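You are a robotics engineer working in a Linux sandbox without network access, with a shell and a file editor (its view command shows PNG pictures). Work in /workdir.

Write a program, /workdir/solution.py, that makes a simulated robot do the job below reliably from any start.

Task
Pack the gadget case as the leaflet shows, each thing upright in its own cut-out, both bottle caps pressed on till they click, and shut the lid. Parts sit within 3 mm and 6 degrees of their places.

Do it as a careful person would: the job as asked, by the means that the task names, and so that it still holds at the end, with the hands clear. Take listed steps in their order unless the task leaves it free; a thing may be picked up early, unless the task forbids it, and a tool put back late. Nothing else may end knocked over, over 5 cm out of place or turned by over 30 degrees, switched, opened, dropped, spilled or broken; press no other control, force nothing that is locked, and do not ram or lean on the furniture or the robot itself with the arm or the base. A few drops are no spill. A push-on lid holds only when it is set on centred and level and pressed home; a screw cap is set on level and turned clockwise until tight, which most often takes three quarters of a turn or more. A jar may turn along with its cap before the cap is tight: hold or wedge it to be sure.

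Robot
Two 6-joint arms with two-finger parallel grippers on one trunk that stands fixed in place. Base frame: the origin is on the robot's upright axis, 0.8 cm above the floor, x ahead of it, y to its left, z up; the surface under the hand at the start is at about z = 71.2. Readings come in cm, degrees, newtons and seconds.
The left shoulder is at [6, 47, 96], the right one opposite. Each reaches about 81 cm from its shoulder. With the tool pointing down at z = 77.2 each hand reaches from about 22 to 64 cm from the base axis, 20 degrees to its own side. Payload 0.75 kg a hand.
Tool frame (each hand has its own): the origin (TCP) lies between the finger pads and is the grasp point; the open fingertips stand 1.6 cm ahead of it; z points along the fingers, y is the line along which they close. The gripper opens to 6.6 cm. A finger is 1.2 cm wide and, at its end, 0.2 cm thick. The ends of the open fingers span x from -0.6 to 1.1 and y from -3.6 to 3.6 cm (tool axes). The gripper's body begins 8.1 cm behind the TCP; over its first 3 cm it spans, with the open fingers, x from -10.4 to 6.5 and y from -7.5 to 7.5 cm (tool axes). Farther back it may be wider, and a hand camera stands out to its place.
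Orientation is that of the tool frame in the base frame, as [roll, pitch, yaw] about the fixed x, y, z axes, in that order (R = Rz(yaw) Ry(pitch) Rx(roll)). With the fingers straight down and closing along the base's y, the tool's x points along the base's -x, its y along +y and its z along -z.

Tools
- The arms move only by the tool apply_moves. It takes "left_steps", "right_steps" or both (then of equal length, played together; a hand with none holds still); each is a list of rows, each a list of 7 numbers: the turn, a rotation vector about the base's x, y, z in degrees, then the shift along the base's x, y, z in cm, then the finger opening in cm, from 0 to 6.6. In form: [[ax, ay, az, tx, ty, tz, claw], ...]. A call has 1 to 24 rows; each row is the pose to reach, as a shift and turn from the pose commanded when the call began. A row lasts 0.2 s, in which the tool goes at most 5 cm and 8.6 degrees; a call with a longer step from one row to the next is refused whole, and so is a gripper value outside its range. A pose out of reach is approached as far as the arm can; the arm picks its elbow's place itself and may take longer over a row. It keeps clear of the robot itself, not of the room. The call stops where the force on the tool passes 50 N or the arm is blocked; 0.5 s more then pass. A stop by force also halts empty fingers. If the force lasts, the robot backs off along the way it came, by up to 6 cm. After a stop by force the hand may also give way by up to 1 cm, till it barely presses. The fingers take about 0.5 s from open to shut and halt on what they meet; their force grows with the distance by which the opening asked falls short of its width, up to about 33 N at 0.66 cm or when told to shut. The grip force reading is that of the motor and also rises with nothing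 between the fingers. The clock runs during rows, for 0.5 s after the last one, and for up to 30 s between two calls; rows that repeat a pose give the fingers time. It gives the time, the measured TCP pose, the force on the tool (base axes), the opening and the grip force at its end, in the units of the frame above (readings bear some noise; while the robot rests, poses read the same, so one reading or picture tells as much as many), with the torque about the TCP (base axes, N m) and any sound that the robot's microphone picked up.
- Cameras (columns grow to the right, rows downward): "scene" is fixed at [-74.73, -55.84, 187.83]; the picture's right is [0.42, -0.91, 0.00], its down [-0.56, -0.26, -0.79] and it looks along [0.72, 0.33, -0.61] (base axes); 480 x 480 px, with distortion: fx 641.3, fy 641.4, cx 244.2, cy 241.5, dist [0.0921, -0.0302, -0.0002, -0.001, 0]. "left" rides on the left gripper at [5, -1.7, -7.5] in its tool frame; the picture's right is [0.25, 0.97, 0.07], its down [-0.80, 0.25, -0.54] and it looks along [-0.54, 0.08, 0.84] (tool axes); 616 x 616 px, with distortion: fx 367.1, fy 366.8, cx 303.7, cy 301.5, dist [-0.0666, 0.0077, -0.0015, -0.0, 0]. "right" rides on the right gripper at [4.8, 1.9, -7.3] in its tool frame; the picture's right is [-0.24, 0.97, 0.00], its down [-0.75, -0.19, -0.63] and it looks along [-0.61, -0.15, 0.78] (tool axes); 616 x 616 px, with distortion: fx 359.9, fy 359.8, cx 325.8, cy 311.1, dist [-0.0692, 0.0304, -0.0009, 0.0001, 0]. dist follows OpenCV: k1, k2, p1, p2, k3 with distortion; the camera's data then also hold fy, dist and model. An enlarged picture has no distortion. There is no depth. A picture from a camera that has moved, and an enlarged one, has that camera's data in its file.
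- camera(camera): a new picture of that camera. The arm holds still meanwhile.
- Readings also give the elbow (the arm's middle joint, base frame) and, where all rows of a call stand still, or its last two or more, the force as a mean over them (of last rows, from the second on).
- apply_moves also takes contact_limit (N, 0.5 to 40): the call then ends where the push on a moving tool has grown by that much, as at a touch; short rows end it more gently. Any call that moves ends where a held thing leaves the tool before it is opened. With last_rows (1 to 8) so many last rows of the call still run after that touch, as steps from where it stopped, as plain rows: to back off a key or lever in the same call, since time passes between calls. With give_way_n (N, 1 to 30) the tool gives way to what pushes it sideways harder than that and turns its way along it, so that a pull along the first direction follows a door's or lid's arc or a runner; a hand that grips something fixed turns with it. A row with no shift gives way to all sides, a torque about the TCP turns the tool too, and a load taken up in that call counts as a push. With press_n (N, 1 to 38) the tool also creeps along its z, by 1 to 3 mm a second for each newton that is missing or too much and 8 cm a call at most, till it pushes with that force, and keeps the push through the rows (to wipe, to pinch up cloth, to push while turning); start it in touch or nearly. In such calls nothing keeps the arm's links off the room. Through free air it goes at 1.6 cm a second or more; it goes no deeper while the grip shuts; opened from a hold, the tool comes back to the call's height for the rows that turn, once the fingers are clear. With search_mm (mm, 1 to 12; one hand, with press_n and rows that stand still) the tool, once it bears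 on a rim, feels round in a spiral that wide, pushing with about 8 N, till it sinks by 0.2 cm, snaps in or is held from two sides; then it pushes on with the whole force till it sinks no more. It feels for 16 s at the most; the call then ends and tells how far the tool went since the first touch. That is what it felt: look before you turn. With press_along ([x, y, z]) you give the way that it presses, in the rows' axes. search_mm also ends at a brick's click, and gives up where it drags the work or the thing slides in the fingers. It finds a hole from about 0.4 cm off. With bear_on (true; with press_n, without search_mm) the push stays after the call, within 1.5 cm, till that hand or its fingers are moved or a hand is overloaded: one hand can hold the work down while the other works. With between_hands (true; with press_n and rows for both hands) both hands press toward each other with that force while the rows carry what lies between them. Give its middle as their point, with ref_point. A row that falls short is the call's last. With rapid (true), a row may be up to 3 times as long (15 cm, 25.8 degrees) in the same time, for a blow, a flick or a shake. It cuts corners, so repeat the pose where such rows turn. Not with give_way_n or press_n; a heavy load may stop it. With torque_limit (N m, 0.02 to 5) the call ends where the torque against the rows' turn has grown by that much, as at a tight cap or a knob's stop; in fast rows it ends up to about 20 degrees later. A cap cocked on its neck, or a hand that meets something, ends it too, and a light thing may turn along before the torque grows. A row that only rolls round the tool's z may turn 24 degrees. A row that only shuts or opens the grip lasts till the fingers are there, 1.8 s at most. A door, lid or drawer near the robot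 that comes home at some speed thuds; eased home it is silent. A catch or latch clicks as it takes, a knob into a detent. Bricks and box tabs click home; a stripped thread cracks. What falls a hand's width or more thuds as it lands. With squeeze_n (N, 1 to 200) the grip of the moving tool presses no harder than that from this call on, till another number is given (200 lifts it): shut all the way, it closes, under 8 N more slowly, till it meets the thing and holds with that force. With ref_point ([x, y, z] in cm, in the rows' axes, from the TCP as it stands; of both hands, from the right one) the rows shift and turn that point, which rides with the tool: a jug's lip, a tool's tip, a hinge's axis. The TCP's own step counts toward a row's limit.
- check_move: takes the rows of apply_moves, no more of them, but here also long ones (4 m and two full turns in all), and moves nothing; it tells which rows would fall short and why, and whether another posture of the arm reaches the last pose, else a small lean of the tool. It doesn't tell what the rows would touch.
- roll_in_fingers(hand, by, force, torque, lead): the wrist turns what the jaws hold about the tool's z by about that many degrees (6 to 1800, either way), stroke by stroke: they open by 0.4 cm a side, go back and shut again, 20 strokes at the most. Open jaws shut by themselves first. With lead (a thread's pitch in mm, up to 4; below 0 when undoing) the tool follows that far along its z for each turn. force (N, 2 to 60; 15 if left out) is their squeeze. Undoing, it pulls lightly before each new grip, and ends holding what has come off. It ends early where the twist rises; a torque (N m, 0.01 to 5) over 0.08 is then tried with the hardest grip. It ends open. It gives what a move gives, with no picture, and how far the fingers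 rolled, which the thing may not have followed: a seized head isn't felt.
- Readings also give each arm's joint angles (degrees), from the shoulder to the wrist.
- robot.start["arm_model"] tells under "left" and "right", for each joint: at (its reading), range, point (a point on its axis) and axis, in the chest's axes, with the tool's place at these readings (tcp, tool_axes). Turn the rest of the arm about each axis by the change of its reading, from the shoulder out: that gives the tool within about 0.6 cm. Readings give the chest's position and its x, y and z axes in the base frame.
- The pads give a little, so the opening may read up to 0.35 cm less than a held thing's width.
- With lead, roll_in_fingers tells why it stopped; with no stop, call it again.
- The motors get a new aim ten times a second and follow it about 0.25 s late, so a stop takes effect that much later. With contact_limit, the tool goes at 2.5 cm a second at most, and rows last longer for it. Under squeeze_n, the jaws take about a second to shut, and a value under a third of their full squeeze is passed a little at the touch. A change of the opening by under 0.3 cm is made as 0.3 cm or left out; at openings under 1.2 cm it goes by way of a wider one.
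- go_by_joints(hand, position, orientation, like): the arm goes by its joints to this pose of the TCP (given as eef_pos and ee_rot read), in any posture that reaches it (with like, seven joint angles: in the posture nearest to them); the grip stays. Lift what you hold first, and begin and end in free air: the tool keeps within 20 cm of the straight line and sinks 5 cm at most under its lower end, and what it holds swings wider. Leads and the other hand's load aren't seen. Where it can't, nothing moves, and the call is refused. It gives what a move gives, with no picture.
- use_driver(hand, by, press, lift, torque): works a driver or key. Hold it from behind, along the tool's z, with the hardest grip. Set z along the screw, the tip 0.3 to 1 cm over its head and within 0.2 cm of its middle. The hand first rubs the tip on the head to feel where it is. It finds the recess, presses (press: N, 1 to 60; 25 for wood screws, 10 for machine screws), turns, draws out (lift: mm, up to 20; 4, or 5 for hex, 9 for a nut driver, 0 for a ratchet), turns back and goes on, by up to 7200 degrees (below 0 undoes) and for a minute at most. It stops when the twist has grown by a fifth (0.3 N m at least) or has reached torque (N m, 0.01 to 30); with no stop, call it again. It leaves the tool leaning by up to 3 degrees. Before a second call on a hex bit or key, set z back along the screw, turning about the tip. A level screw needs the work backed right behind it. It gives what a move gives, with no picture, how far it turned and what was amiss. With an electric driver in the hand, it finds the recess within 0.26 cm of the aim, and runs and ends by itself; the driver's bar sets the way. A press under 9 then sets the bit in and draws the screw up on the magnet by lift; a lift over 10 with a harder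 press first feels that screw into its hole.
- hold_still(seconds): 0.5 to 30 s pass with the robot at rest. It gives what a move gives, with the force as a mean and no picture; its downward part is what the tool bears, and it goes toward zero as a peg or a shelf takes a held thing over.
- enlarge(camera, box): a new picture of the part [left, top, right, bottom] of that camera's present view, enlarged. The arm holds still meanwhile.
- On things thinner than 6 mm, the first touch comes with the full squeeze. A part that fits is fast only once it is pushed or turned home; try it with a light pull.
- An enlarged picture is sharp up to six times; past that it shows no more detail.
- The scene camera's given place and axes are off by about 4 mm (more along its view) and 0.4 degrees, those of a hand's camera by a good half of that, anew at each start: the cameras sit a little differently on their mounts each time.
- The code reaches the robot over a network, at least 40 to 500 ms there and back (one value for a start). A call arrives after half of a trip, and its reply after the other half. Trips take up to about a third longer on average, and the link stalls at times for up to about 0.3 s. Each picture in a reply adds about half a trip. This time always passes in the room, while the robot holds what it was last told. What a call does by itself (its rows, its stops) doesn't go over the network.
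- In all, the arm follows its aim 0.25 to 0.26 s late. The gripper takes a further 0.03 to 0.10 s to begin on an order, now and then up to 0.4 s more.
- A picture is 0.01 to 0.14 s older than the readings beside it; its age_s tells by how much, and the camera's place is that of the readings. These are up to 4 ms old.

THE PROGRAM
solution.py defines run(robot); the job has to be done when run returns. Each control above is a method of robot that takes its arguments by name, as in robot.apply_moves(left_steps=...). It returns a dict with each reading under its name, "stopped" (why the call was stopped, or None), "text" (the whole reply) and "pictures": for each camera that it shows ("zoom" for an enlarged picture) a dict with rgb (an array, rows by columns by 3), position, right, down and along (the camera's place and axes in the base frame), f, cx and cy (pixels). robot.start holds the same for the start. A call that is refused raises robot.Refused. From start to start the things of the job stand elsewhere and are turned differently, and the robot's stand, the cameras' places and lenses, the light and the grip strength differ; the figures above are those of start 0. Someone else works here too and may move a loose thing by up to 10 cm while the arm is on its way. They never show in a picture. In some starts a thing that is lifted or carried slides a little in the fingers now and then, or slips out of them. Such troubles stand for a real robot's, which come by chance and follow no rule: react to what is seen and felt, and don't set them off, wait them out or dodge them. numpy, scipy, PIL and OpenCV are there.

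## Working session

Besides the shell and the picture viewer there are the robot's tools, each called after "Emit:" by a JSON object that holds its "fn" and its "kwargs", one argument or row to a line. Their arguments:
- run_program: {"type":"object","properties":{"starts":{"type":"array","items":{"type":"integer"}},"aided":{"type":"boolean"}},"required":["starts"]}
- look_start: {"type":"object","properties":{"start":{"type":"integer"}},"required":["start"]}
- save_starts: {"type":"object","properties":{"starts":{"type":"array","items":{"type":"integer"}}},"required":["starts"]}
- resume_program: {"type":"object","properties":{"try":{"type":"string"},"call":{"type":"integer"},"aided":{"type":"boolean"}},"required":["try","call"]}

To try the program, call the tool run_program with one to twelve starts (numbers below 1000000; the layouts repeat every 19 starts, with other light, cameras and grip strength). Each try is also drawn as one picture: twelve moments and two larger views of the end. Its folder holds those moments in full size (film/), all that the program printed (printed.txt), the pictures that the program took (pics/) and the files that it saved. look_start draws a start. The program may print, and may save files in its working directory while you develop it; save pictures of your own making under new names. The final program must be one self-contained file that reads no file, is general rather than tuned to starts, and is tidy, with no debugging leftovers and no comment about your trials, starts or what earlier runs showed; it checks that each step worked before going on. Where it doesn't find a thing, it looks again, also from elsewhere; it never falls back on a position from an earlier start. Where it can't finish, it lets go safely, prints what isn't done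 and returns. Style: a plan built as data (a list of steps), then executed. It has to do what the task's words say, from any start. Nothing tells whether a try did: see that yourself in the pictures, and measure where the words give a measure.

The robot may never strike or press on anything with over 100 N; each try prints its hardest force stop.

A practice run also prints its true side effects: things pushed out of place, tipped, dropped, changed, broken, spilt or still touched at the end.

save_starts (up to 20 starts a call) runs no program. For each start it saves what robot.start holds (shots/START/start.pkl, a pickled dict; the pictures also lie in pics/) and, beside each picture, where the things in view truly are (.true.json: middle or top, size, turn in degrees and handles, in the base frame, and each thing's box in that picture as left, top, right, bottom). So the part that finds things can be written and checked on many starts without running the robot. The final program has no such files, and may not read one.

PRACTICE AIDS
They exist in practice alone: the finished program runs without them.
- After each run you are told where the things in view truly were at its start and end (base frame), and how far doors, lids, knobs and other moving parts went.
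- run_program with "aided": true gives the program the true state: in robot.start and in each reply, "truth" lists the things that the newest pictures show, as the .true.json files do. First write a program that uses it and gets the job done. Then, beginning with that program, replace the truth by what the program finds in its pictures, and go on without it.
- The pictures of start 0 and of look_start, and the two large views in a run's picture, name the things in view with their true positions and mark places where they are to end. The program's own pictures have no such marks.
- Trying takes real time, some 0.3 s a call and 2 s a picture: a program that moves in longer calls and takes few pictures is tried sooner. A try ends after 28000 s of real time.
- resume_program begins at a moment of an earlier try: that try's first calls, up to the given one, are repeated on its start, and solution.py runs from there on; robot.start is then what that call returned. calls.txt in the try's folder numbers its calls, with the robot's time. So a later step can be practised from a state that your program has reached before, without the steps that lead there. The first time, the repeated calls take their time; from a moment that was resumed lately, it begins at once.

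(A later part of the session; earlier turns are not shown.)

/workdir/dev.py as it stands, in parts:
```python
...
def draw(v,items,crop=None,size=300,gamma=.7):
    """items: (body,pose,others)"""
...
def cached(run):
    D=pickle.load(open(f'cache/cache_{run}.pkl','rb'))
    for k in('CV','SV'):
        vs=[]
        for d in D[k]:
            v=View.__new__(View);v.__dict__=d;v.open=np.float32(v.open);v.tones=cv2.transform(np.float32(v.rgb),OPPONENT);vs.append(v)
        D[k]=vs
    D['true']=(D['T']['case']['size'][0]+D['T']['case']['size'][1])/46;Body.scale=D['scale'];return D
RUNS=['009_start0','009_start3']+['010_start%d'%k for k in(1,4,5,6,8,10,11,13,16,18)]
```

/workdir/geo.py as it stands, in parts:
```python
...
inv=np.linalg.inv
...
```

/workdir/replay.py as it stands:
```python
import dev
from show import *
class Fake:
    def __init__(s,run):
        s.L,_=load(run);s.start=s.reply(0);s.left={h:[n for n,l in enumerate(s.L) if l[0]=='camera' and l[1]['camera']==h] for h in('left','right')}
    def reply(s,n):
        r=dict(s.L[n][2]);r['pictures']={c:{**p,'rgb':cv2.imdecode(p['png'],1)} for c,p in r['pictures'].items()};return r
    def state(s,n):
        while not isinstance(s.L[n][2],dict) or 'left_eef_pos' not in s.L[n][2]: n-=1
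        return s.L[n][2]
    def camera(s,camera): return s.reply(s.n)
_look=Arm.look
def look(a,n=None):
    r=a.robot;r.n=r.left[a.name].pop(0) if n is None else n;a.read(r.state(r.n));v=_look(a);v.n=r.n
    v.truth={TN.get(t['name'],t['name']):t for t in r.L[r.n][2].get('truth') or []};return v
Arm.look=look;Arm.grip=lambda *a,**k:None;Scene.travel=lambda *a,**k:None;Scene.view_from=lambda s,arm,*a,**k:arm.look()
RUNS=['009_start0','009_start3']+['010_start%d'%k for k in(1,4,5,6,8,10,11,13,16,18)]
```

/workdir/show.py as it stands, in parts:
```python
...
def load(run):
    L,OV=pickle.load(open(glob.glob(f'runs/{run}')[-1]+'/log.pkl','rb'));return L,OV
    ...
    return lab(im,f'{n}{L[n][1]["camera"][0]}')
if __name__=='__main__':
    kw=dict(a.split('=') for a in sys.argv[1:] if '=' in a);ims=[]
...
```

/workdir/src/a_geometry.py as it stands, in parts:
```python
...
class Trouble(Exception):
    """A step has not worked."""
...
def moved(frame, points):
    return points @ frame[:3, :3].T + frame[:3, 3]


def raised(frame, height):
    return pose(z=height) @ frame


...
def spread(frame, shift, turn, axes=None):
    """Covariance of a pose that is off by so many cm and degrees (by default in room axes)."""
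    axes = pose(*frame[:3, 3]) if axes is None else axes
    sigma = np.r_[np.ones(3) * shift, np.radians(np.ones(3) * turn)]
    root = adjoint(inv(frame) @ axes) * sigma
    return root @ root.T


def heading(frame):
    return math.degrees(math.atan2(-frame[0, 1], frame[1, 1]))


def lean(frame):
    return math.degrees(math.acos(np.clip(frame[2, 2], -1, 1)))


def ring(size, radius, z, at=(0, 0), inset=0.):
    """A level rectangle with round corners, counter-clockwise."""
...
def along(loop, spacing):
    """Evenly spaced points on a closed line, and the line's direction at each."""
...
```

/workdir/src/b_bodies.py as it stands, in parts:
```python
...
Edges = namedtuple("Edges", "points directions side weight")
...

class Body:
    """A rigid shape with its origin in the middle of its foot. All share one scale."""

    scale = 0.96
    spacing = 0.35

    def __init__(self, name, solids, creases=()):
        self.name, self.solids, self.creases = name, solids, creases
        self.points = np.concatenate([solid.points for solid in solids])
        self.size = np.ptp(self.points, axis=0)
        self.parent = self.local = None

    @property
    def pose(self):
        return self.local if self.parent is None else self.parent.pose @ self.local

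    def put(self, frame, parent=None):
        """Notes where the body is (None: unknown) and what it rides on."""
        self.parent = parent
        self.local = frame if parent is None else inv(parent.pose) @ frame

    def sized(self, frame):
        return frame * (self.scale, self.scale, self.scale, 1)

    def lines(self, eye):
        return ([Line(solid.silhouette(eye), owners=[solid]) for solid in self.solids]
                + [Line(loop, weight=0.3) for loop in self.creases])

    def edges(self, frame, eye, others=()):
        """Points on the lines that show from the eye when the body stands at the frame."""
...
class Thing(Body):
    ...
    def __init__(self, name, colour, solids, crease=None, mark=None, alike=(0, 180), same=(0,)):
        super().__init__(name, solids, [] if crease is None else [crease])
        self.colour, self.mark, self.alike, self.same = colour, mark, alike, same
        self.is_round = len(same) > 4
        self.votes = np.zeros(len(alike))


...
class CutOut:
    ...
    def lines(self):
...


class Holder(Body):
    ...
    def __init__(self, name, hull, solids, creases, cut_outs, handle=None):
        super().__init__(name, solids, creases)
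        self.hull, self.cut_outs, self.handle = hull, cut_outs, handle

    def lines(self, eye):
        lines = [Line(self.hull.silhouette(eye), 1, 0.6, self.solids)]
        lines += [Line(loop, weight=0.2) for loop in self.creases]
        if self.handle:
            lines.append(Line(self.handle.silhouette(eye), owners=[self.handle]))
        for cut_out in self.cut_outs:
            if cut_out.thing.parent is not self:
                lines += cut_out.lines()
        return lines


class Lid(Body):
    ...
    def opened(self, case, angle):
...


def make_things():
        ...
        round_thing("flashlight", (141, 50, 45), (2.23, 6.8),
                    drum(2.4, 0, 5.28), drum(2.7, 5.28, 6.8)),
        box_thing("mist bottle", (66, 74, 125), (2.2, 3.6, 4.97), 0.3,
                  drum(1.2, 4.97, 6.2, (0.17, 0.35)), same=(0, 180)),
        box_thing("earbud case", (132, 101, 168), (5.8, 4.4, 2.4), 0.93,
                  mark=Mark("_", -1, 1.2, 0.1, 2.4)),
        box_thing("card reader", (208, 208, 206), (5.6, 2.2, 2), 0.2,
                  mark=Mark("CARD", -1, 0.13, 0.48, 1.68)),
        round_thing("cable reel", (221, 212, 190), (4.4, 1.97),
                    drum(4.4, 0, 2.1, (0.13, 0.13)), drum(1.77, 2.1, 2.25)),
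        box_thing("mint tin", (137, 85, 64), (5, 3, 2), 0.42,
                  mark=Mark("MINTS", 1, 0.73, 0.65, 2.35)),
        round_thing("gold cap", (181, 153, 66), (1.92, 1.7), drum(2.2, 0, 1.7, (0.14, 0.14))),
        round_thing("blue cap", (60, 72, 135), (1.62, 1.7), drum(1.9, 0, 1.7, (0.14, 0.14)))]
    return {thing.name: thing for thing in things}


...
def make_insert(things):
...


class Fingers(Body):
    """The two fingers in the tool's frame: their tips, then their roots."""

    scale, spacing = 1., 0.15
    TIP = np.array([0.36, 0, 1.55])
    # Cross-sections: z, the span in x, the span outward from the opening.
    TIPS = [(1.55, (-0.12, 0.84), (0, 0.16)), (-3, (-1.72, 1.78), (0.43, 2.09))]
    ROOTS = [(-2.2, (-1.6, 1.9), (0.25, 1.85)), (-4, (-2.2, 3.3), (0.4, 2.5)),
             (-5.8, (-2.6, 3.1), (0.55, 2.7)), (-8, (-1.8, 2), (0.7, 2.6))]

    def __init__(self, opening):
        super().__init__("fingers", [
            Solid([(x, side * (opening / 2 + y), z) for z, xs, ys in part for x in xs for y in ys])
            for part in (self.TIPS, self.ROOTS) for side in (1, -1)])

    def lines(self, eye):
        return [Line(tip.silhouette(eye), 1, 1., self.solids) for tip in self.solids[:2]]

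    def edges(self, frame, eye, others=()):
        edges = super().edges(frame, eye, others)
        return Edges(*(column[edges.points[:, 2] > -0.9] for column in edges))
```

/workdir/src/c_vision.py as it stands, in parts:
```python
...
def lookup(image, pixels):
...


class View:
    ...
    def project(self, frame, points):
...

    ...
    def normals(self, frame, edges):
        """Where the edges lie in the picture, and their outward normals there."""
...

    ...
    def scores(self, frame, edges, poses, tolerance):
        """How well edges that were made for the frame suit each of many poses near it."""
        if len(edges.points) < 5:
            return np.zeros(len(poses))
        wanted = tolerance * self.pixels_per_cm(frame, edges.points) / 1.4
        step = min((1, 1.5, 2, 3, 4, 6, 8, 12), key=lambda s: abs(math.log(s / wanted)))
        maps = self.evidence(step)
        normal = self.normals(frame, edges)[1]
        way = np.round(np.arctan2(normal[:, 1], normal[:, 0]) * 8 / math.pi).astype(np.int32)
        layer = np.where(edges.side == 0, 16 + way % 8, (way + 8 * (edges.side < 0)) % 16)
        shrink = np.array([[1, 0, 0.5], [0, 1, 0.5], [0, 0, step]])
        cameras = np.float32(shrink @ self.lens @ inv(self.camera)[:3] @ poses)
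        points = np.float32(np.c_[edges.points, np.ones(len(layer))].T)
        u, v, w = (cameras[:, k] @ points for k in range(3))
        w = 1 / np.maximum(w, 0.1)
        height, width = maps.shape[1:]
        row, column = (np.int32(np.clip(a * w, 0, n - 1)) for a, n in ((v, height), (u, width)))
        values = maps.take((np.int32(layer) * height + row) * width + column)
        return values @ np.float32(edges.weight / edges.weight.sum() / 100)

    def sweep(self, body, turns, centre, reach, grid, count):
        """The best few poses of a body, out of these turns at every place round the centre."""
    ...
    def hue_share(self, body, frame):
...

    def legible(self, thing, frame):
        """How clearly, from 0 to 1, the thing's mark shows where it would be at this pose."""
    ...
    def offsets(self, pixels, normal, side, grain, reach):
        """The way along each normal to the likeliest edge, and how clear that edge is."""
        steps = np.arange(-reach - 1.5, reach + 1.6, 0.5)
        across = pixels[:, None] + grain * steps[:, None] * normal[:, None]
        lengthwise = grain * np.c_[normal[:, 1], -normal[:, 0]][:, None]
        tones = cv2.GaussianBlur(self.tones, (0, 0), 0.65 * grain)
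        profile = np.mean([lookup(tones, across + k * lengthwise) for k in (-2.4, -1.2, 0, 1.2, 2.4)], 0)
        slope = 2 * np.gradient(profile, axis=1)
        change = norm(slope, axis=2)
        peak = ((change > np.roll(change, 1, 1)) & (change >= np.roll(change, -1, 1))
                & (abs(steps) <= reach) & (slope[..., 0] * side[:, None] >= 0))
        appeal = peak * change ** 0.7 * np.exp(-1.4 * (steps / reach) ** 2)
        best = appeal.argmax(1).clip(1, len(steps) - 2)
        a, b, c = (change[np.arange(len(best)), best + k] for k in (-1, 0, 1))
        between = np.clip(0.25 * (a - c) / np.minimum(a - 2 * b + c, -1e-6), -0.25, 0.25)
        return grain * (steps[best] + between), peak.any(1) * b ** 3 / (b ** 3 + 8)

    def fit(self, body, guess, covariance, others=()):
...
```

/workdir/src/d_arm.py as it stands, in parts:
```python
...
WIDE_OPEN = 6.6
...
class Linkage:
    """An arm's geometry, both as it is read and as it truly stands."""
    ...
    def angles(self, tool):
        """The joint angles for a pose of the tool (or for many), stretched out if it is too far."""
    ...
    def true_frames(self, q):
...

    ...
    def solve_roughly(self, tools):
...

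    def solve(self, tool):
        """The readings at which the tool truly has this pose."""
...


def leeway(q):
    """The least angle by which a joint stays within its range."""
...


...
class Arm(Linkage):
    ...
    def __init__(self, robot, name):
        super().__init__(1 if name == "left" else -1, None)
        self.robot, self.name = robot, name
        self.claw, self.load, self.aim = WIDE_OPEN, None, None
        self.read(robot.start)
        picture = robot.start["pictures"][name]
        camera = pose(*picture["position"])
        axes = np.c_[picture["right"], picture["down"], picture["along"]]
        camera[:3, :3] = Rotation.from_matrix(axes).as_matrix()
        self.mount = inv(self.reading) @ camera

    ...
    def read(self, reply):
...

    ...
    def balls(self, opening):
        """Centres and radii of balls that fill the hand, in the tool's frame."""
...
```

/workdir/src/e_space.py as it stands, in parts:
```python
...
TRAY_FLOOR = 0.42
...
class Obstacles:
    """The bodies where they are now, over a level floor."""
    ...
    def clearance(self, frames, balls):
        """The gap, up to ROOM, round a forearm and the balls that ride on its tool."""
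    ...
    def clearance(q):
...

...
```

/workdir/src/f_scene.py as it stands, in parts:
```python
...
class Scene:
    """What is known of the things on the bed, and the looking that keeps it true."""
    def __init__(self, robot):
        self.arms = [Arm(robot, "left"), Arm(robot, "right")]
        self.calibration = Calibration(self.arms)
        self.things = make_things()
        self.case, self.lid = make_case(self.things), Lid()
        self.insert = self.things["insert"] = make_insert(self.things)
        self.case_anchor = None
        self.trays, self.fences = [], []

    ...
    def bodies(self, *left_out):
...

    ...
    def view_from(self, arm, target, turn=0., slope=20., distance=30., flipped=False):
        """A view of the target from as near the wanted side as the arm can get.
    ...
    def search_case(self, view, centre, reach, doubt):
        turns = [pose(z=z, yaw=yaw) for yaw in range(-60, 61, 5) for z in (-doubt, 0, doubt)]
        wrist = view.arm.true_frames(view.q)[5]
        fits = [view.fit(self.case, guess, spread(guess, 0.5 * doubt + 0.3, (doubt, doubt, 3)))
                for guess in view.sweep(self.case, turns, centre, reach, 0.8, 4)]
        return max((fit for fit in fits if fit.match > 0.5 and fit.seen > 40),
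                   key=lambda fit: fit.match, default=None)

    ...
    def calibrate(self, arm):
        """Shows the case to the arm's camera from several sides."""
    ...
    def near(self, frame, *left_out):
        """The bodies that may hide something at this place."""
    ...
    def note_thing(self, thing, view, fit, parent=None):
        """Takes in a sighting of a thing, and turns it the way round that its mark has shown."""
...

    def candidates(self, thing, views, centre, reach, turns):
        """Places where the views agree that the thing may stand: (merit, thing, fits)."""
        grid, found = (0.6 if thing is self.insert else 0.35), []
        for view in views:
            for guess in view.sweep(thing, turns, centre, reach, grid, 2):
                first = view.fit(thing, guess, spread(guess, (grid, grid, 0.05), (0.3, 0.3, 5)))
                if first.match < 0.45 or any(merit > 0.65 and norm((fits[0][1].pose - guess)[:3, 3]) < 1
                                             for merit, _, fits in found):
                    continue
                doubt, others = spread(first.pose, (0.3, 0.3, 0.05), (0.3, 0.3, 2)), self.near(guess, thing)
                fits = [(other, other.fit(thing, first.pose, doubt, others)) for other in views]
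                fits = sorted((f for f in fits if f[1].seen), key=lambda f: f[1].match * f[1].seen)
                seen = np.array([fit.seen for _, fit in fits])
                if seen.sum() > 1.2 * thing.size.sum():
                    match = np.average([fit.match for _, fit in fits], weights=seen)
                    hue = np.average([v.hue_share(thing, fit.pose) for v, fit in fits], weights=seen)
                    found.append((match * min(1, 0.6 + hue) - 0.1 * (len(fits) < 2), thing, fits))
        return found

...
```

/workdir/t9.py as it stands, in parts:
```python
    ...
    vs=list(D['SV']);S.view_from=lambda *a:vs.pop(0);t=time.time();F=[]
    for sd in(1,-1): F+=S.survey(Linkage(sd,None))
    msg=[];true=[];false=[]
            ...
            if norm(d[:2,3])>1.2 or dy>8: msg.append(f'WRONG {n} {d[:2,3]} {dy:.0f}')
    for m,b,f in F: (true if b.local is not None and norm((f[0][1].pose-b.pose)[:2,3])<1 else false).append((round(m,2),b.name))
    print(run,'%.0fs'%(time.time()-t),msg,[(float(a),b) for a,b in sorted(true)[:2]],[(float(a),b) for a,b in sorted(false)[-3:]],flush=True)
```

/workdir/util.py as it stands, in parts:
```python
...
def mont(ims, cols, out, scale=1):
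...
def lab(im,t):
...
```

```bash
cd /workdir && python - <<'E'
p='src/f_scene.py';s=open(p).read()
a=s.index('    def candidates')
s=s[:a]+'''    def has_room(self, thing, frame):
        """Whether a thing that stands on a tray there is clear of the other bodies."""
        return all((abs(moved(inv(other.pose), frame[:3, 3]))[:2] > other.size[:2] / 2).any()
                   for other in self.bodies(self.lid, thing))

    def candidates(self, thing, views, centre, reach):
        """Places round the centre where the views agree that the thing stands: (merit, thing, fits)."""
        step = 360 if thing.is_round else 90 / math.ceil(thing.size[0] / 2 + 4)
        turns = [pose(yaw=yaw) for yaw in np.arange(0, 360 / len(thing.alike), step)]
        grid, found = (0.6 if thing is self.insert else 0.35), []
        for view in views:
            for guess in view.sweep(thing, turns, centre, reach, grid, 3):
                if not self.has_room(thing, guess) or any(
                        merit > 0.65 and norm((fits[0][1].pose - guess)[:3, 3]) < 1 for merit, _, fits in found):
                    continue
                first = view.fit(thing, guess, spread(guess, (grid, grid, 0.05), (0.3, 0.3, 5)))
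                if first.match < 0.48:
                    continue
                doubt, others = spread(first.pose, (0.15, 0.15, 0.05), (0.3, 0.3, 1)), self.near(guess, thing)
                fits = [(other, other.fit(thing, first.pose, doubt, others)) for other in views]
                fits = sorted((f for f in fits if f[1].seen), key=lambda f: f[1].match * f[1].seen)
                merit = sum(fit.seen * fit.match * min(1, 0.6 + v.hue_share(thing, fit.pose)) for v, fit in fits)
                if fits:
                    found.append((merit / (sum(fit.seen for _, fit in fits) + 0.4 * thing.size.sum()), thing, fits))
        return found

    def adopt(self, candidates):
        """Notes where the missing things stand, the clearest first."""
        for merit, thing, fits in sorted(candidates, key=lambda entry: -entry[0]):
            if merit > 0.5 and thing.local is None and self.has_room(thing, fits[-1][1].pose):
                turn = pose()
                for view, fit in fits:
                    self.note_thing(thing, view, fit._replace(pose=fit.pose @ turn))
                    turn = inv(fit.pose) @ thing.pose
        return candidates

    def survey(self, arm):
        centre = moved(self.case.pose, np.array([0, 31. * arm.side, TRAY_FLOOR]))
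        return [self.view_from(arm, centre, turn, slope, 36) for turn, slope in ((65, 28), (0, 12), (-65, 25))], centre

    def find_all(self, surveys):
        found = []
        for group in ([self.insert], self.things.values()):
            found += self.adopt([c for thing in group if thing.local is None for views, centre in surveys
                                 for c in self.candidates(thing, views, centre, 24)])
        return found
'''
open(p,'w').write(s)
s=open('t9.py').read()
s=s.replace("for sd in(1,-1): F+=S.survey(Linkage(sd,None))","F=S.find_all([S.survey(Linkage(sd,None)) for sd in (1,-1)])")
s=s.replace(".append((round(m,2),b.name))",".append((round(m,2),b.name+('' if S.has_room(b,f[0][1].pose) else '*')))\n    true=[max(x for x in true if x[1]==n) for n in {x[1] for x in true}];false=sorted(x for x in false if '*' in x[1])[-1:]+sorted(x for x in false if '*' not in x[1])[-2:]")
open('t9.py','w').write(s)
E
export OMP_NUM_THREADS=1 OPENBLAS_NUM_THREADS=1; (python t9.py 0 & python t9.py 1; wait)
```

```text
009_start3 41s [] [(0.61, 'battery bank'), (0.64, 'cologne')] [(0.5, 'gold cap'), (0.53, 'lip balm'), (0.67, 'earbud case*')]
009_start0 41s [] [(0.67, 'card reader'), (0.68, 'mint tin')] [(0.56, 'card reader'), (0.69, 'flashlight'), (0.75, 'fast charger*')]
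010_start1 36s [] [(0.66, 'flashlight'), (0.68, 'mint tin')] [(0.47, 'card reader'), (0.47, 'lip balm'), (0.57, 'mint tin*')]
010_start4 43s [] [(0.62, 'mint tin'), (0.69, 'card reader')] [(0.55, 'mint tin'), (0.6, 'folding charger'), (0.66, 'fast charger*')]
010_start5 39s [] [(0.66, 'gold cap'), (0.69, 'blue cap')] [(0.57, 'battery bank'), (0.63, 'lip balm'), (0.64, 'gold cap*')]
010_start6 39s [] [(0.63, 'card reader'), (0.68, 'mint tin')] [(0.55, 'mouse'), (0.56, 'fast charger'), (0.63, 'gold cap*')]
010_start8 38s [] [(0.65, 'mouse'), (0.66, 'mint tin')] [(0.55, 'mint tin'), (0.56, 'blue cap'), (0.59, 'fast charger*')]
010_start10 41s [] [(0.65, 'battery bank'), (0.67, 'card reader')] [(0.58, 'mint tin'), (0.59, 'fast charger'), (0.64, 'card reader*')]
010_start11 33s [] [(0.63, 'mint tin'), (0.69, 'battery bank')] [(0.57, 'earbud case*'), (0.57, 'folding charger'), (0.58, 'card reader')]
010_start13 33s [] [(0.67, 'mint tin'), (0.68, 'mouse')] [(0.51, 'card reader'), (0.54, 'card reader'), (0.57, 'gold cap*')]
010_start16 37s [] [(0.67, 'flashlight'), (0.67, 'mint tin')] [(0.6, 'battery bank'), (0.62, 'card reader*'), (0.63, 'card reader')]
010_start18 34s [] [(0.66, 'gold cap'), (0.67, 'blue cap')] [(0.51, 'card reader'), (0.56, 'card reader'), (0.65, 'mint tin*')]
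```

```bash
cd /workdir && rm -f tmp/*.png; cat >> t9.py <<'E'
    pickle.dump([(m,b.name,[(D['SV'].index(v),g) for v,g in f],b.local is not None and norm((f[0][1].pose-b.pose)[:2,3])<1,S.has_room(b,f[0][1].pose)) for m,b,f in F],open(f'cache/cand_{run}.pkl','wb'))
E
export OMP_NUM_THREADS=1 OPENBLAS_NUM_THREADS=1; (python t9.py 0 & python t9.py 1; wait) >/dev/null; cat > t10.py <<'E'
from dev import *
th=make_things();th['insert']=make_insert(th)
C=sorted([(c[0],run,c) for run in RUNS for c in pickle.load(open(f'cache/cand_{run}.pkl','rb')) if not c[3] and c[4]],key=lambda c:-c[0])[:9];ims=[]
for m,run,c in C:
    D=cached(run);row=[lab(draw(D['SV'][k],[(th[c[1]],f.pose,())],1.8,140),'%s%.2f'%(c[1][:3],f.match)) for k,f in c[2]];ims+=row+[row[0]*0]*(3-len(row))
mont(ims,9,'tmp/a.png')
E
python t10.py
```

```text
(no output)
```

View /workdir/tmp/a.png

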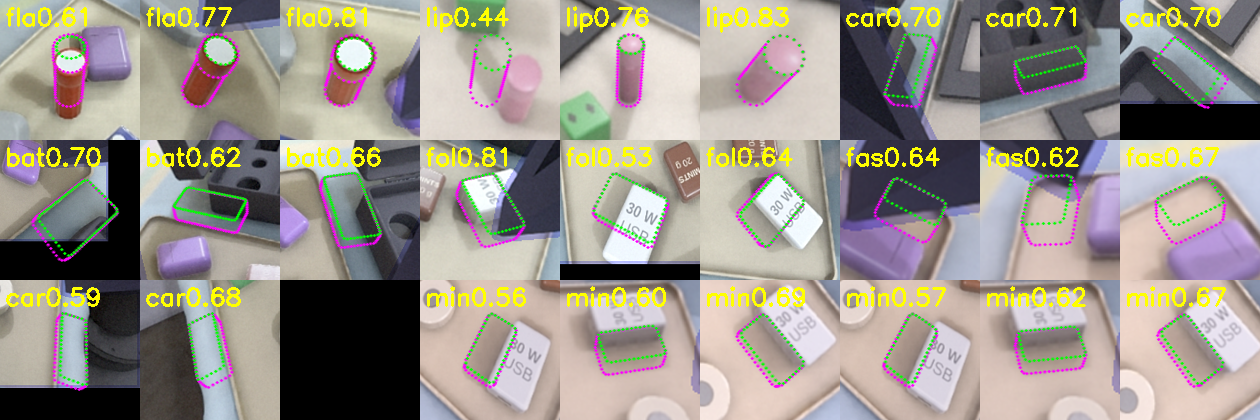

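```bash
cd /workdir && cat > t11.py <<'E'
from dev import *
th=make_things();th['insert']=make_insert(th);R=[]
for run in RUNS:
    D=cached(run);C=pickle.load(open(f'cache/cand_{run}.pkl','rb'));best={}
    for c in sorted(C,key=lambda c:c[0]):
        if c[3]: best[c[1]]=c
    B=[cv2.GaussianBlur(v.tones,(0,0),.65) for v in D['SV']]
    for c in list(best.values())+[c for c in C if not c[3] and c[0]>.45 and norm((c[2][-1][1].pose-best[c[1]][2][-1][1].pose)[:2,3])>2.5]:
        rec=[]
        for k,f in c[2]:
            v=D['SV'][k];e=th[c[1]].edges(f.pose,v.eye);e=Edges(*(x[lookup(v.open,v.project(f.pose,e.points))>.99] for x in e));px,nm=v.normals(f.pose,e);off,cl=v.offsets(px,nm,e.side,1,2.5)
            P=px+off[:,None]*nm;tn=np.c_[nm[:,1],-nm[:,0]];g=np.arange(-3,3.1,.5)
            S=np.array([lookup(B[k],P[:,None]+g[:,None]*nm[:,None]+j*tn[:,None]) for j in(-2.4,-1.2,0,1.2,2.4)]);sl=2*np.gradient(S.mean(0),axis=1);ch=norm(sl,axis=2)
            rec.append(np.c_[e.weight,off,cl>0,ch[:,6],ch[:,2],ch[:,10],norm(S[0,:,6]-S[4,:,6],axis=1)/4.8,norm(sl[:,6]-(sl[:,2]+sl[:,10])/2,axis=1),0*off+v.hue_share(th[c[1]],f.pose)])
        R.append((c[1],c[3],c[4],np.concatenate(rec)))
pickle.dump(R,open('cache/feat.pkl','wb'))
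E
python t11.py; cat > t12.py <<'E'
import pickle,numpy as np
R=pickle.load(open('cache/feat.pkl','rb'))
def ev(name,f):
    s=np.array([np.average(f(*r[3].T[1:8])*np.minimum(1,.6+r[3][:,8]),weights=r[3][:,0]) for r in R]);t=np.array([r[1] for r in R]);room=np.array([r[2] for r in R])
    T,F,G=np.sort(s[t]),np.sort(s[~t&room]),np.sort(s[~t&~room]);print('%-22s'%name,T[[0,3,10,90]].round(2),F[[-20,-5,-2,-1]].round(2),G[[-10,-3,-1]].round(2))
ev('old',lambda o,p,b,a,c,t,r:p*b**3/(b**3+8)*np.exp(-.5*o*o))
for k in(1.5,2,3,4):
  for al in (0,.4):
    A=lambda b,t:1/(1+(t/(al*b+1e-6))**4) if al else 1
    ev(f'b {k} {al}',lambda o,p,b,a,c,t,r:p*b**3/(b**3+k**3)*np.exp(-.5*o*o)*A(b,t))
    ev(f'ridge {k} {al}',lambda o,p,b,a,c,t,r:p*(x:=np.maximum(b-(a+c)/2,0))**3/(x**3+k**3)*np.exp(-.5*o*o)*A(b,t))
    ev(f'ridgemin {k} {al}',lambda o,p,b,a,c,t,r:p*(x:=np.maximum(b-np.minimum(a,c)*1.3,0))**3/(x**3+k**3)*np.exp(-.5*o*o)*A(b,t))
E
python t12.py
```

```text
old                    [0.66 0.68 0.71 0.81] [0.6  0.63 0.66 0.68] [0.68 0.72 0.78]
b 1.5 0                [0.66 0.68 0.72 0.82] [0.62 0.66 0.67 0.7 ] [0.69 0.72 0.79]
ridge 1.5 0            [0.55 0.61 0.63 0.77] [0.51 0.58 0.61 0.63] [0.63 0.68 0.7 ]
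ridgemin 1.5 0         [0.6  0.62 0.65 0.77] [0.51 0.57 0.6  0.62] [0.64 0.68 0.73]
b 1.5 0.4              [0.57 0.6  0.64 0.76] [0.49 0.52 0.56 0.57] [0.58 0.65 0.67]
ridge 1.5 0.4          [0.51 0.54 0.58 0.72] [0.44 0.49 0.54 0.55] [0.56 0.61 0.64]
ridgemin 1.5 0.4       [0.52 0.55 0.59 0.73] [0.43 0.5  0.55 0.55] [0.57 0.63 0.63]
b 2 0                  [0.66 0.68 0.71 0.81] [0.6  0.63 0.66 0.68] [0.68 0.72 0.78]
ridge 2 0              [0.54 0.58 0.6  0.75] [0.49 0.56 0.59 0.61] [0.62 0.67 0.68]
ridgemin 2 0           [0.55 0.59 0.63 0.75] [0.48 0.55 0.59 0.59] [0.63 0.67 0.71]
b 2 0.4                [0.56 0.6  0.63 0.75] [0.47 0.51 0.55 0.57] [0.58 0.65 0.67]
ridge 2 0.4            [0.5  0.53 0.55 0.71] [0.42 0.49 0.54 0.54] [0.55 0.6  0.63]
ridgemin 2 0.4         [0.5  0.53 0.56 0.71] [0.42 0.5  0.53 0.54] [0.57 0.62 0.62]
b 3 0                  [0.64 0.66 0.69 0.8 ] [0.57 0.6  0.63 0.65] [0.67 0.71 0.76]
ridge 3 0              [0.49 0.52 0.55 0.71] [0.45 0.53 0.55 0.57] [0.6  0.65 0.66]
ridgemin 3 0           [0.47 0.53 0.56 0.72] [0.44 0.51 0.55 0.57] [0.61 0.66 0.67]
b 3 0.4                [0.55 0.58 0.63 0.74] [0.46 0.5  0.53 0.55] [0.58 0.64 0.66]
ridge 3 0.4            [0.46 0.47 0.51 0.67] [0.4  0.48 0.5  0.52] [0.54 0.6  0.61]
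ridgemin 3 0.4         [0.45 0.46 0.51 0.67] [0.39 0.48 0.49 0.52] [0.55 0.6  0.61]
b 4 0                  [0.62 0.63 0.66 0.78] [0.53 0.58 0.61 0.62] [0.65 0.69 0.74]
ridge 4 0              [0.41 0.46 0.5  0.66] [0.42 0.49 0.51 0.55] [0.56 0.64 0.65]
ridgemin 4 0           [0.38 0.43 0.5  0.67] [0.41 0.46 0.53 0.54] [0.59 0.65 0.65]
b 4 0.4                [0.53 0.55 0.59 0.73] [0.44 0.49 0.52 0.52] [0.57 0.63 0.64]
ridge 4 0.4            [0.4  0.42 0.46 0.63] [0.37 0.44 0.47 0.5 ] [0.51 0.59 0.6 ]
ridgemin 4 0.4         [0.37 0.41 0.46 0.63] [0.38 0.44 0.48 0.5 ] [0.54 0.59 0.59]
```

```bash
cd /workdir && python - <<'E'
p='src/c_vision.py';s=open(p).read()
s=s.replace('''        profile = np.mean([lookup(tones, across + k * lengthwise) for k in (-2.4, -1.2, 0, 1.2, 2.4)], 0)
        slope = 2 * np.gradient(profile, axis=1)
        change = norm(slope, axis=2)
''','''        profiles = [lookup(tones, across + k * lengthwise) for k in (-2.4, -1.2, 0, 1.2, 2.4)]
        slope = 2 * np.gradient(np.mean(profiles, 0), axis=1)
        change, askew = norm(slope, axis=2), norm(profiles[0] - profiles[-1], axis=2) / 2
''')
s=s.replace('''        return grain * (steps[best] + between), peak.any(1) * b ** 3 / (b ** 3 + 8)
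''','''        clear = peak.any(1) * b ** 3 / (b ** 3 + 16 + askew[np.arange(len(best)), best] ** 3)
        return grain * (steps[best] + between), clear
''')
open(p,'w').write(s)
p='src/f_scene.py';s=open(p).read()
a=s.index("                merit = sum(fit.seen");b=s.index("        return found\n\n    def adopt")
s=s[:a]+'''                if fits:
                    found.append((self.merit(thing, fits), thing, fits))
'''+s[b:]
s=s.replace('''    def candidates(self''','''    def merit(self, thing, fits):
        """How well outline, hue and mark suit the thing in some views."""
        match = sum(fit.seen * fit.match * min(1, 0.6 + view.hue_share(thing, fit.pose)) for view, fit in fits)
        marks = [view.legible(thing, fit.pose @ pose(yaw=yaw))
                 for view, fit in fits for yaw in thing.alike if thing.mark and lean(fit.pose) < 30]
        return (match / (sum(fit.seen for _, fit in fits) + 0.3 * thing.size.sum())
                - max(0, 0.2 - max(marks, default=1)))

    def candidates(self''')
s=s.replace("first.match < 0.48","first.match < 0.42").replace("merit > 0.65 and","merit > 0.6 and").replace("if merit > 0.5 and","if merit > 0.48 and")
open(p,'w').write(s)
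E
export OMP_NUM_THREADS=1 OPENBLAS_NUM_THREADS=1; (python t9.py 0 & python t9.py 1; wait)
```

```text
009_start0 39s [] [(0.62, 'card reader'), (0.62, 'mint tin')] [(0.31, 'gold cap'), (0.5, 'earbud case*'), (0.6, 'flashlight')]
009_start3 40s [] [(0.56, 'cologne'), (0.6, 'battery bank')] [(0.37, 'blue cap'), (0.45, 'earbud case*'), (0.49, 'lip balm')]
010_start1 33s [] [(0.62, 'flashlight'), (0.64, 'mint tin')] [(0.29, 'mist bottle'), (0.34, 'insert'), (0.38, 'earbud case*')]
010_start4 39s [] [(0.56, 'mint tin'), (0.62, 'cologne')] [(0.33, 'lip balm'), (0.36, 'lip balm'), (0.45, 'earbud case*')]
010_start5 32s [] [(0.62, 'gold cap'), (0.64, 'card reader')] [(0.36, 'blue cap'), (0.44, 'lip balm'), (0.47, 'flashlight*')]
010_start6 32s [] [(0.59, 'card reader'), (0.62, 'mint tin')] [(0.32, 'gold cap'), (0.34, 'mouse'), (0.46, 'earbud case*')]
010_start8 31s [] [(0.53, 'mist bottle'), (0.56, 'cologne')] [(0.24, 'gold cap'), (0.26, 'lip balm'), (0.5, 'earbud case*')]
010_start10 32s [] [(0.59, 'card reader'), (0.61, 'cologne')] [(0.39, 'insert'), (0.39, 'lip balm'), (0.5, 'earbud case*')]
010_start11 29s [] [(0.57, 'mint tin'), (0.64, 'flashlight')] [(0.31, 'card reader'), (0.34, 'mouse'), (0.46, 'earbud case*')]
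010_start13 27s [] [(0.62, 'mouse'), (0.63, 'mint tin')] [(0.24, 'card reader'), (0.4, 'mist bottle'), (0.42, 'lip balm*')]
010_start16 32s [] [(0.53, 'adaptor'), (0.57, 'mint tin')] [(0.34, 'insert'), (0.35, 'card reader'), (0.39, 'gold cap*')]
010_start18 28s [] [(0.53, 'cologne'), (0.6, 'gold cap')] [(0.31, 'mouse'), (0.34, 'mouse'), (0.42, 'mint tin*')]
```

```bash
cd /workdir
python - <<'E'
p='src/b_bodies.py';s=open(p).read()
s=s.replace('''        self.parent = self.local = None
''','''        self.parent = self.local = self.last_place = self.seat = None
        self.contents = []
''',1)
s=s.replace('''        self.parent = parent
        self.local = frame if parent is None else inv(parent.pose) @ frame
''','''        if self.local is not None:
            self.last_place = self.pose
        self.parent = parent
        self.local = frame if parent is None else inv(parent.pose) @ frame

    @property
    def is_packed(self):
        return self.seat is not None and self.local is self.seat.local

    def belongs(self, holder, place, depth):
        self.seat = Stop(holder, pose(*place), depth)
        holder.contents.append(self)

    def family(self):
        """The body and all that is packed in it."""
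        return [self] + [kin for thing in self.contents if thing.is_packed for kin in thing.family()]
''')
s=s.replace('''        return self.local if self.parent is None else self.parent.pose @ self.local
''','''        if self.is_packed:
            return self.seat.pose
        return self.local if self.parent is None else self.parent.pose @ self.local
''')
s=s.replace('''class Body:
''','''class Stop(namedtuple("Stop", "holder local depth")):
    """A place to set something down, in a holder's unscaled frame or the room's, and its depth."""

    @property
    def pose(self):
        if self.holder is None:
            return self.local
        return self.holder.pose @ pose(*self.local[:3, 3] * (Body.scale - 1)) @ self.local


class Body:
''',1)
s=s.replace('''        self.hull, self.cut_outs, self.handle = hull, cut_outs, handle
''','''        self.hull, self.cut_outs, self.handle = hull, cut_outs, handle
        for cut_out in cut_outs:
            cut_out.thing.belongs(self, cut_out.place, cut_out.top - cut_out.place[2])
''')
s=s.replace('''            if cut_out.thing.parent is not self:
                lines += cut_out.lines()
        return lines
''','''            if not cut_out.thing.is_packed:
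                lines += cut_out.lines()
        return lines

    def edges(self, frame, eye, others=()):
        """Its own edges and those of all that is packed in it."""
        family = self.family()
        if len(family) == 1:
            return super().edges(frame, eye, others)
        eye, parts = moved(self.pose @ inv(frame), eye), []
        for body in family:
            rest = [other for other in dict.fromkeys((*family, *others)) if other is not body]
            edges, inside = Body.edges(body, body.pose, eye, rest), inv(self.pose) @ body.pose
            parts.append((moved(inside, edges.points), edges.directions @ inside[:3, :3].T,
                          edges.side * (body.handle is None or body is self), edges.weight * (1 if body is self else 0.4)))
        return Edges(*map(np.concatenate, zip(*parts)))
''').replace("edges.side * (body.handle is None or body is self)","edges.side")
s=s.replace('''        self.is_round = len(same) > 4
''','''        self.is_round = len(same) > 4
        self.handle = max(solids, key=lambda solid: np.ptp(solid.points[:, 0]))
''')
open(p,'w').write(s)

p='src/f_scene.py';s=open(p).read()
s=s.replace('''        self.case_anchor = None
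''','''        self.insert.belongs(self.case, (-4.2, 0, 3.58), 1.4)
        self.things["gold cap"].belongs(self.things["cologne"], (0, 0, 5.28), 1.22)
        self.things["blue cap"].belongs(self.things["mist bottle"], (0, 0, 4.97), 1.23)
        self.case_anchor = None
''',1)
s=s.replace("        wrist = view.arm.true_frames(view.q)[5]\n","")
s=s.replace("if merit > 0.48 and","if merit > 0.45 and").replace("""@ thing.pose
        return candidates
""","@ thing.pose\n")
a=s.index('    def survey')
s=s[:a]+'''    def survey(self):
        """Calibrates the arms, then finds the things on the trays either side of the case."""
        sides = []
        for arm in self.arms:
            self.calibrate(arm)
            centre = moved(self.case.pose, np.array([-2, 31. * arm.side, TRAY_FLOOR]))
            sides.append(([self.view_from(arm, centre, turn, slope, 37)
                           for turn, slope in ((65, 28), (0, 12), (-65, 25))], centre))
        for view in sides[0][0]:
            view.camera = view.arm.camera(view.q)
        for group in ([self.insert], self.things.values()):
            self.adopt([found for thing in group if thing.local is None for views, centre in sides
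                        for found in self.candidates(thing, views, np.r_[centre[:2], self.bed + TRAY_FLOOR], 24)])
        for arm in self.arms:
            feet = [moved(thing.sized(thing.pose), thing.points) for thing in self.bodies(self.case, self.lid)
                    if (inv(self.case.pose) @ thing.pose)[1, 3] * arm.side > 0]
            if feet:
                self.trays.append(np.concatenate(feet))

    def sight(self, body, view, guess, shift, turn):
        """The fit of a body that is within so many cm and degrees of the guess."""
        doubt = spread(guess, shift, turn) + spread(guess, 0.08, 0.25, view.arm.true_frames(view.q)[5])
        return view.fit(body, guess, doubt, self.near(guess, body))

    def check_case(self, view):
        """Brings the case's place up to date, from more views if this one does not show it there."""
        guess = pose(*self.case.pose[:2, 3], self.bed, heading(self.case.pose))
        fit = self.sight(self.case, view, guess, (0.4, 0.4, 0.1), (0, 0, 1.5))
        if fit.match > 0.45 and fit.seen > 15:
            self.case.put(fit.pose)
            return
        for turn, slope in ((35, 25), (0, 20), (70, 30)):
            view = self.view_from(view.arm, guess[:3, 3], turn, slope, 40)
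            fit = self.search_case(view, guess[:3, 3], 14, 0.5)
            if fit:
                self.case.put(fit.pose)
                raise Trouble("the case had to be found again")
        raise Trouble("the case is not to be seen")

    def check_thing(self, thing, view, shift=0.5, turn=4.):
        fit = self.sight(thing, view, thing.pose, (shift, shift, 0.15), (0.2, 0.2, turn))
        if fit.match > 0.45:
            self.note_thing(thing, view, fit, thing.parent)
        return fit

    def check_load(self, view):
        """Finds how the held thing sits in the fingers."""
        arm, thing = view.arm, view.arm.load
        guess, pads = arm.pose @ arm.hold, arm.pose @ pose(*Fingers.PAD)
        fit = view.fit(thing, guess, spread(guess, (0.25, 0.08, 0.25), (1.5, 3, 2), pads))
        if fit.match < 0.45:
            raise Trouble(f"the {thing.name} is not seen in the fingers")
        self.note_thing(thing, view, fit, arm)

    def search(self, thing):
        """Looks for a thing round where it was last."""
        centre = np.r_[thing.last_place[:2, 3], self.bed + TRAY_FLOOR]
        arm = self.arms[int(centre[1] < 0)]
        views = [self.view_from(arm, centre, turn, slope, 32) for turn, slope in ((55, 28), (0, 12), (-55, 25))]
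        self.adopt(self.candidates(thing, views, centre, 14))
        if thing.local is None:
            raise Trouble(f"the {thing.name} is not to be found")
'''
open(p,'w').write(s)
p='src/b_bodies.py';s=open(p).read()
s=s.replace("    TIP = np.array([0.36, 0, 1.55])\n","    TIP, PAD = np.array([0.36, 0, 1.55]), np.array([0.33, 0, 0.95])\n")
open(p,'w').write(s)
p='src/d_arm.py';s=open(p).read()
s=s.replace("self.claw, self.load, self.aim = WIDE_OPEN, None, None","self.claw = WIDE_OPEN\n        self.load = self.hold = self.aim = None")
open(p,'w').write(s)
E
cat > src/g_plan.py <<'E'
# ---------------------------------------------------------------- choosing grasps and stops

# tool: the tool's pose in the thing's frame.
Grasp = namedtuple("Grasp", "arm tool width")
RELAY_COST = 3.


def grasps(thing, arm):
    """Grasps on opposite sides of a thing, at every tilt about the line between the pads."""
    points = thing.handle.points
    low, high = points[:, 2].min(), points[:, 2].max()
    if thing.seat.holder.colour:
        height = 1.05
    else:
        height = max(thing.seat.depth + 0.8, low + 0.85, high - 1.2)
    found = []
    for yaw in (0,) if thing.is_round else (0, 90, 180, 270):
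        width = np.ptp(points[:, int(yaw % 180 == 0)]) * thing.scale
        if width < WIDE_OPEN - 0.75:
            found += [Grasp(arm, pose(0, 0, height * thing.scale, yaw, 180 + tilt) @ pose(*-Fingers.PAD), width)
                      for tilt in range(-50, 51, 5)]
    return found


def efforts(thing, options, frames):
    """The cost of having the thing at each frame, in each of its like turns, with each grasp."""
    turned = frames[:, None] @ np.array([pose(yaw=yaw) for yaw in thing.same])
    costs = []
    for arm, tool, width in options:
        tools = turned @ tool
        spare = np.minimum(leeway(arm.solve_roughly(tools)) - 3, leeway(arm.solve_roughly(raised(tools, 9))) - 3)
        tilt = np.degrees(np.arccos(np.clip(-tools[..., 2, 2], -1, 1)))
        sight = (tool @ arm.mount)[:3, 3]
        blind = math.exp(-(norm(sight[:2]) / 2.5) ** 2) * (2 if thing.size[2] > 0.7 * thing.size[0] else 0.3)
        cost = (tilt / 30) ** 2 + np.exp(-spare.clip(0) / 3) + blind + max(0, 2 * (width - 5))
        costs.append(np.where((spare > 0) & (tilt < 56), cost, np.inf))
    return np.stack(costs, -1)


def relay_stops(scene, thing, random):
    """Level places with room for the thing: on the trays, in the case or on what is packed."""
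    cell, origin = 0.2, np.array([10., -70.])
    heights = np.full((700, 400), np.inf, np.float32)

    def paint(points, height):
        cv2.fillConvexPoly(heights, cv2.convexHull(np.int32((points[:, :2] - origin) / cell)), height)

    for tray in scene.trays:
        paint(tray, scene.bed + TRAY_FLOOR)
    heights = cv2.erode(heights, np.ones((9, 9)))
    packed = scene.case.family()
    for body in sorted(scene.bodies(thing), key=lambda body: body.pose[2, 3]):
        for solid in body.solids:
            points = moved(body.sized(body.pose), solid.points)
            top = points[solid.points[:, 2] > solid.points[:, 2].max() - 0.01]
            paint(points, top[:, 2].mean() - 0.2 if body in packed else np.inf)
            paint(top, top[:, 2].mean() if body in packed else np.inf)
        for cut_out in getattr(body, "cut_outs", ()) if body in packed else ():
            paint(moved(body.sized(body.pose), cut_out.rings[2]), 0)
    high, low = cv2.dilate(heights, np.ones((7, 7))), cv2.erode(heights, np.ones((3, 3)))

    places = [body.pose[:2, 3] for body in (*packed[1:], thing) for _ in range(12)]
    places += list(random.normal((40, 0), (8, 20), (3000, 2)))
    yaws = heading(scene.case.pose) + np.arange(len(places)) * 30 * (not thing.is_round)
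    outline = along(ring(thing.size, thing.size[0] * thing.is_round, 0), 0.5)[0]
    foot = np.concatenate([outline * share for share in np.linspace(1, 0.2, 6)])
    sole = (abs(foot[:, :2]) > 0.4).all(1) & (thing.is_round | (abs(foot) < thing.size / 2 - 0.4).all(1))
    quarters = [sole & (np.sign(foot[:, :2]) == signs).all(1) for signs in product((1, -1), repeat=2)]
    stops = []
    for place, yaw in zip(places, yaws):
        cells = np.int32((moved(pose(*place, 0, yaw), foot)[:, :2] - origin) / cell).clip(0, (399, 699))
        rest, bearing = high[cells[:, 1], cells[:, 0]].max(), low[cells[:, 1], cells[:, 0]]
        if all(bearing[quarter].max() > rest - 0.05 for quarter in quarters) and rest > 0:
            frame = pose(*place, rest, yaw)
            if rest < scene.bed + 1:
                stops.append(Stop(None, frame, 0.3))
            else:
                local = inv(scene.case.pose) @ frame
                local[:3, 3] /= Body.scale
                stops.append(Stop(scene.case, local, 0.))
    return stops[:500]


def next_move(scene, thing, random, whim):
    """The first move of the cheapest way to the thing's seat: a grasp or, if it is held, a stop.

    The way may pass stops where the thing is taken anew. Whim lets other ways have a turn."""
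    held = isinstance(thing.parent, Arm)
    options = [grasp for arm in scene.arms for grasp in grasps(thing, arm)]
    if held:
        options.append(Grasp(thing.parent, inv(thing.local), thing.parent.opening))
    obstacles = Obstacles(scene.bodies(thing) + scene.fences, scene.bed + TRAY_FLOOR)
    hands = {(arm, width): arm.balls(min(WIDE_OPEN, width + 1.4)) for arm, _, width in options[::-1]}
    fancy = whim * random.random(len(options))
    stops = [Stop(None, thing.pose, 0), thing.seat]
    for limit in (RELAY_COST + 1, 100):
        costs = efforts(thing, options, np.array([stop.pose for stop in stops])) + fancy
        checked = np.zeros(costs.shape, bool)
        if held:
            costs[0], costs[0, 0, -1], checked[0] = np.inf, 0, True
        table = costs.min(1)
        while True:
            total, visits = cheapest_chain(table)
            if total > limit:
                break
            visits = [(stop, costs[stop, :, option].argmin(), option) for stop, option in visits]
            if all(checked[visit] for visit in visits):
                stop, turn, option = visits[held]
                turn = pose(yaw=thing.same[turn])
                if held:
                    return stops[stop]._replace(local=stops[stop].local @ turn)
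                return options[option]._replace(tool=turn @ options[option].tool)
            for stop, turn, option in (visit for visit in visits if not checked[visit]):
                arm, tool, width = options[option]
                tool = raised(stops[stop].pose @ pose(yaw=thing.same[turn]) @ tool, 0.5)
                frames = arm.frames(arm.angles(tool))
                gap = obstacles.clearance(frames, hands[arm, width])
                costs[stop, turn, option] += np.inf if gap < 0.2 else max(0, 10 * (0.5 - gap))
                checked[stop, turn, option] = True
                table[stop, option] = costs[stop, :, option].min()
        stops += relay_stops(scene, thing, random)
    raise Trouble(f"no arm can take the {thing.name} to its place")


def cheapest_chain(table):
    """The cost and the visits (stop, grasp) of the best way from stop 0 to stop 1."""
    stops, options = map(np.arange, table.shape)
    rest, rounds = table[1], []
    for _ in range(3):
        taken = (table + rest).argmin(1)
        onward = table[stops, taken] + rest[taken] + RELAY_COST
        onward[:2] = np.inf, 0
        left = (table + onward[:, None]).argmin(0)
        rest = table[left, options] + onward[left]
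        rounds.append((left, taken))
    option = (table[0] + rest).argmin()
    total, visits = table[0, option] + rest[option], [(0, option)]
    for left, taken in reversed(rounds):
        stop = left[option]
        if stop != 1:
            visits += [(stop, option), (stop, taken[stop])]
            option = taken[stop]
    return total, visits + [(1, option)]
E
cat > t13.py <<'E'
from dev import *
import sys,time,os
ORDER=['battery bank','mouse','folding charger','fast charger','adaptor','lip balm','flashlight','cologne','mist bottle','blue cap','gold cap','insert','earbud case','mint tin','card reader','cable reel']
def mk(run):
    D=cached(run);start=pickle.load(open(f'shots/{run.split("start")[1]}/start.pkl','rb'));S=Scene(type('R',(),dict(start=start)));Body.scale=D['scale'];S.calibration.values[1]=D['bed'];S.case.put(D['case']);S.lid.put(S.lid.opened(S.case,105),S.case)
    f=f'cache/found_{run}.pkl'
    if not os.path.exists(f):
        vs=list(D['SV']);S.view_from=lambda *a:vs.pop(0);S.calibrate=lambda a:0
        for v in vs: v.arm=type('A',(),dict(camera=lambda q,c=v.camera:c))
        S.survey();pickle.dump(({n:t.pose for n,t in S.things.items()},S.trays),open(f,'wb'))
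    P,S.trays=pickle.load(open(f,'rb'))
    for n in P: S.things[n].put(P[n])
    return S
if __name__=='__main__':
  for run in RUNS[int(sys.argv[1])::2]:
    S=mk(run);rnd=np.random.default_rng(0);t0=time.time();out=[]
    for n in ORDER:
        t=S.things[n];o=n[:4]+':'
        try:
            for k in range(5):
                g=next_move(S,t,rnd,0);a=g.arm;T=t.pose@g.tool;o+='%s%d'%(a.name[0].upper(),round(math.degrees(math.asin(T[2,0]))));a.q=a.solve(T);a.opening=g.width;t.put(t.pose,a)
                st=next_move(S,t,rnd,0);t.put(st.pose)
                if st.depth>.5: t.parent,t.local=t.seat.holder,t.seat.local;break
                o+='t' if st.holder is None else 'c'
        except Trouble as e: o+='FAIL';t.parent,t.local=t.seat.holder,t.seat.local
        out.append(o)
    print(run[9:],S.case.pose[:2,3].round(),'%.0fs'%(time.time()-t0),' '.join(out),flush=True)
E
export OMP_NUM_THREADS=1 OPENBLAS_NUM_THREADS=1; (timeout 550 python t13.py 0 & timeout 550 python t13.py 1; wait) 2>&1 | tail -20
```

```text
0 [51.  6.] 6s batt:FAIL mous:FAIL fold:L0 fast:L5 adap:R-25cL-25 lip :R-25cL-15 flas:L-30 colo:L-15 mist:L-5cR-45 blue:R-15 gold:R-25cL-15 inse:R-30 earb:L-20 mint:L-20 card:R-15cL-15 cabl:L5
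3 [ 41. -10.] 7s batt:FAIL mous:FAIL fold:L-5cR0 fast:L0cR0 adap:L-5cR10 lip :R0 flas:L-5cR0 colo:R-14 mist:L-5cR-40 blue:R-5 gold:R-10 inse:R0 earb:L10 mint:L0cR0 card:R0 cabl:L35
1 [44.  2.] 5s batt:FAIL mous:FAIL fold:L0 fast:L5 adap:R-5cL-20 lip :R-35 flas:L-19 colo:L5 mist:L0cR-45 blue:R5 gold:R-5cL-5 inse:R5 earb:L0 mint:L20 card:R-15 cabl:L5
4 [47.  4.] 6s batt:FAIL mous:FAIL fold:L0 fast:L5 adap:R-10cL-20 lip :R-10cL-10 flas:L-24 colo:L-10 mist:L0cR-45 blue:R-10 gold:R-10cL-5 inse:R-15 earb:L0 mint:L-25 card:R-25 cabl:L-10
5 [46.  1.] 5s batt:FAIL mous:FAIL fold:L0 fast:L10 adap:R-5cL-25 lip :R-35 flas:L-30 colo:L-10 mist:L-5cR-45 blue:R-10 gold:R-5cL-10 inse:R-10 earb:L0 mint:L-30 card:R20 cabl:L-10
6 [51.  3.] 6s batt:FAIL mous:FAIL fold:L5 fast:L10 adap:R-15cL-30 lip :R-15cL-20 flas:L-35 colo:L-15 mist:L-5cR-45 blue:R-15 gold:R-15cL-15 inse:FAIL earb:L-15 mint:L30 card:R30 cabl:L10
8 [52. -7.] 6s batt:FAIL mous:FAIL fold:L15cR-25 fast:L-25cR-5 adap:R-25 lip :R-30 flas:L-9cR-15 colo:L-30 mist:L-10tR-45 blue:R-10 gold:R-40 inse:R-5 earb:L-25 mint:L10cR-20 card:R-10 cabl:L10cR-20
10 [47. -9.] 7s batt:FAIL mous:FAIL fold:L-10cR10 fast:L-5cR-10 adap:R10 lip :R-15 flas:L-4cR-5 colo:L-25 mist:L-5cR-40 blue:R0 gold:R-25 inse:R0 earb:L-20 mint:L-10cR-10 card:R0 cabl:L5cR5
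11 [49.  9.] 5s batt:FAIL mous:FAIL fold:L0 fast:L0 adap:R-25cL5 lip :R-25cL0 flas:L-15 colo:L5 mist:FAIL blue:R-30 gold:R-25cL-5 inse:FAIL earb:L0 mint:L-15 card:R-15cL-15 cabl:L-5
13 [47.  0.] 4s batt:FAIL mous:FAIL fold:L-5 fast:L-15 adap:L40 lip :R-35 flas:R-15 colo:L-10 mist:L-5cR-45 blue:R-10 gold:R-5cL-10 inse:R-10 earb:L5 mint:L-35 card:R15 cabl:L-15
16 [46.  5.] 6s batt:FAIL mous:FAIL fold:L0 fast:L-5 adap:L10 lip :R-10cL0 flas:L-19 colo:R-10cL-10 mist:L-5cR-45 blue:R-15 gold:R-10cL-5 inse:FAIL earb:L0 mint:L-20 card:R-30 cabl:L-5
18 [46. 13.] 5s batt:FAIL mous:FAIL fold:L0 fast:L0 adap:L5 lip :R-5tL-25 flas:R-25tL-25 colo:L5 mist:FAIL blue:R-5tL-30 gold:R-25tL-30 inse:FAIL earb:L0 mint:L-10 card:R-20cL10 cabl:L0
```

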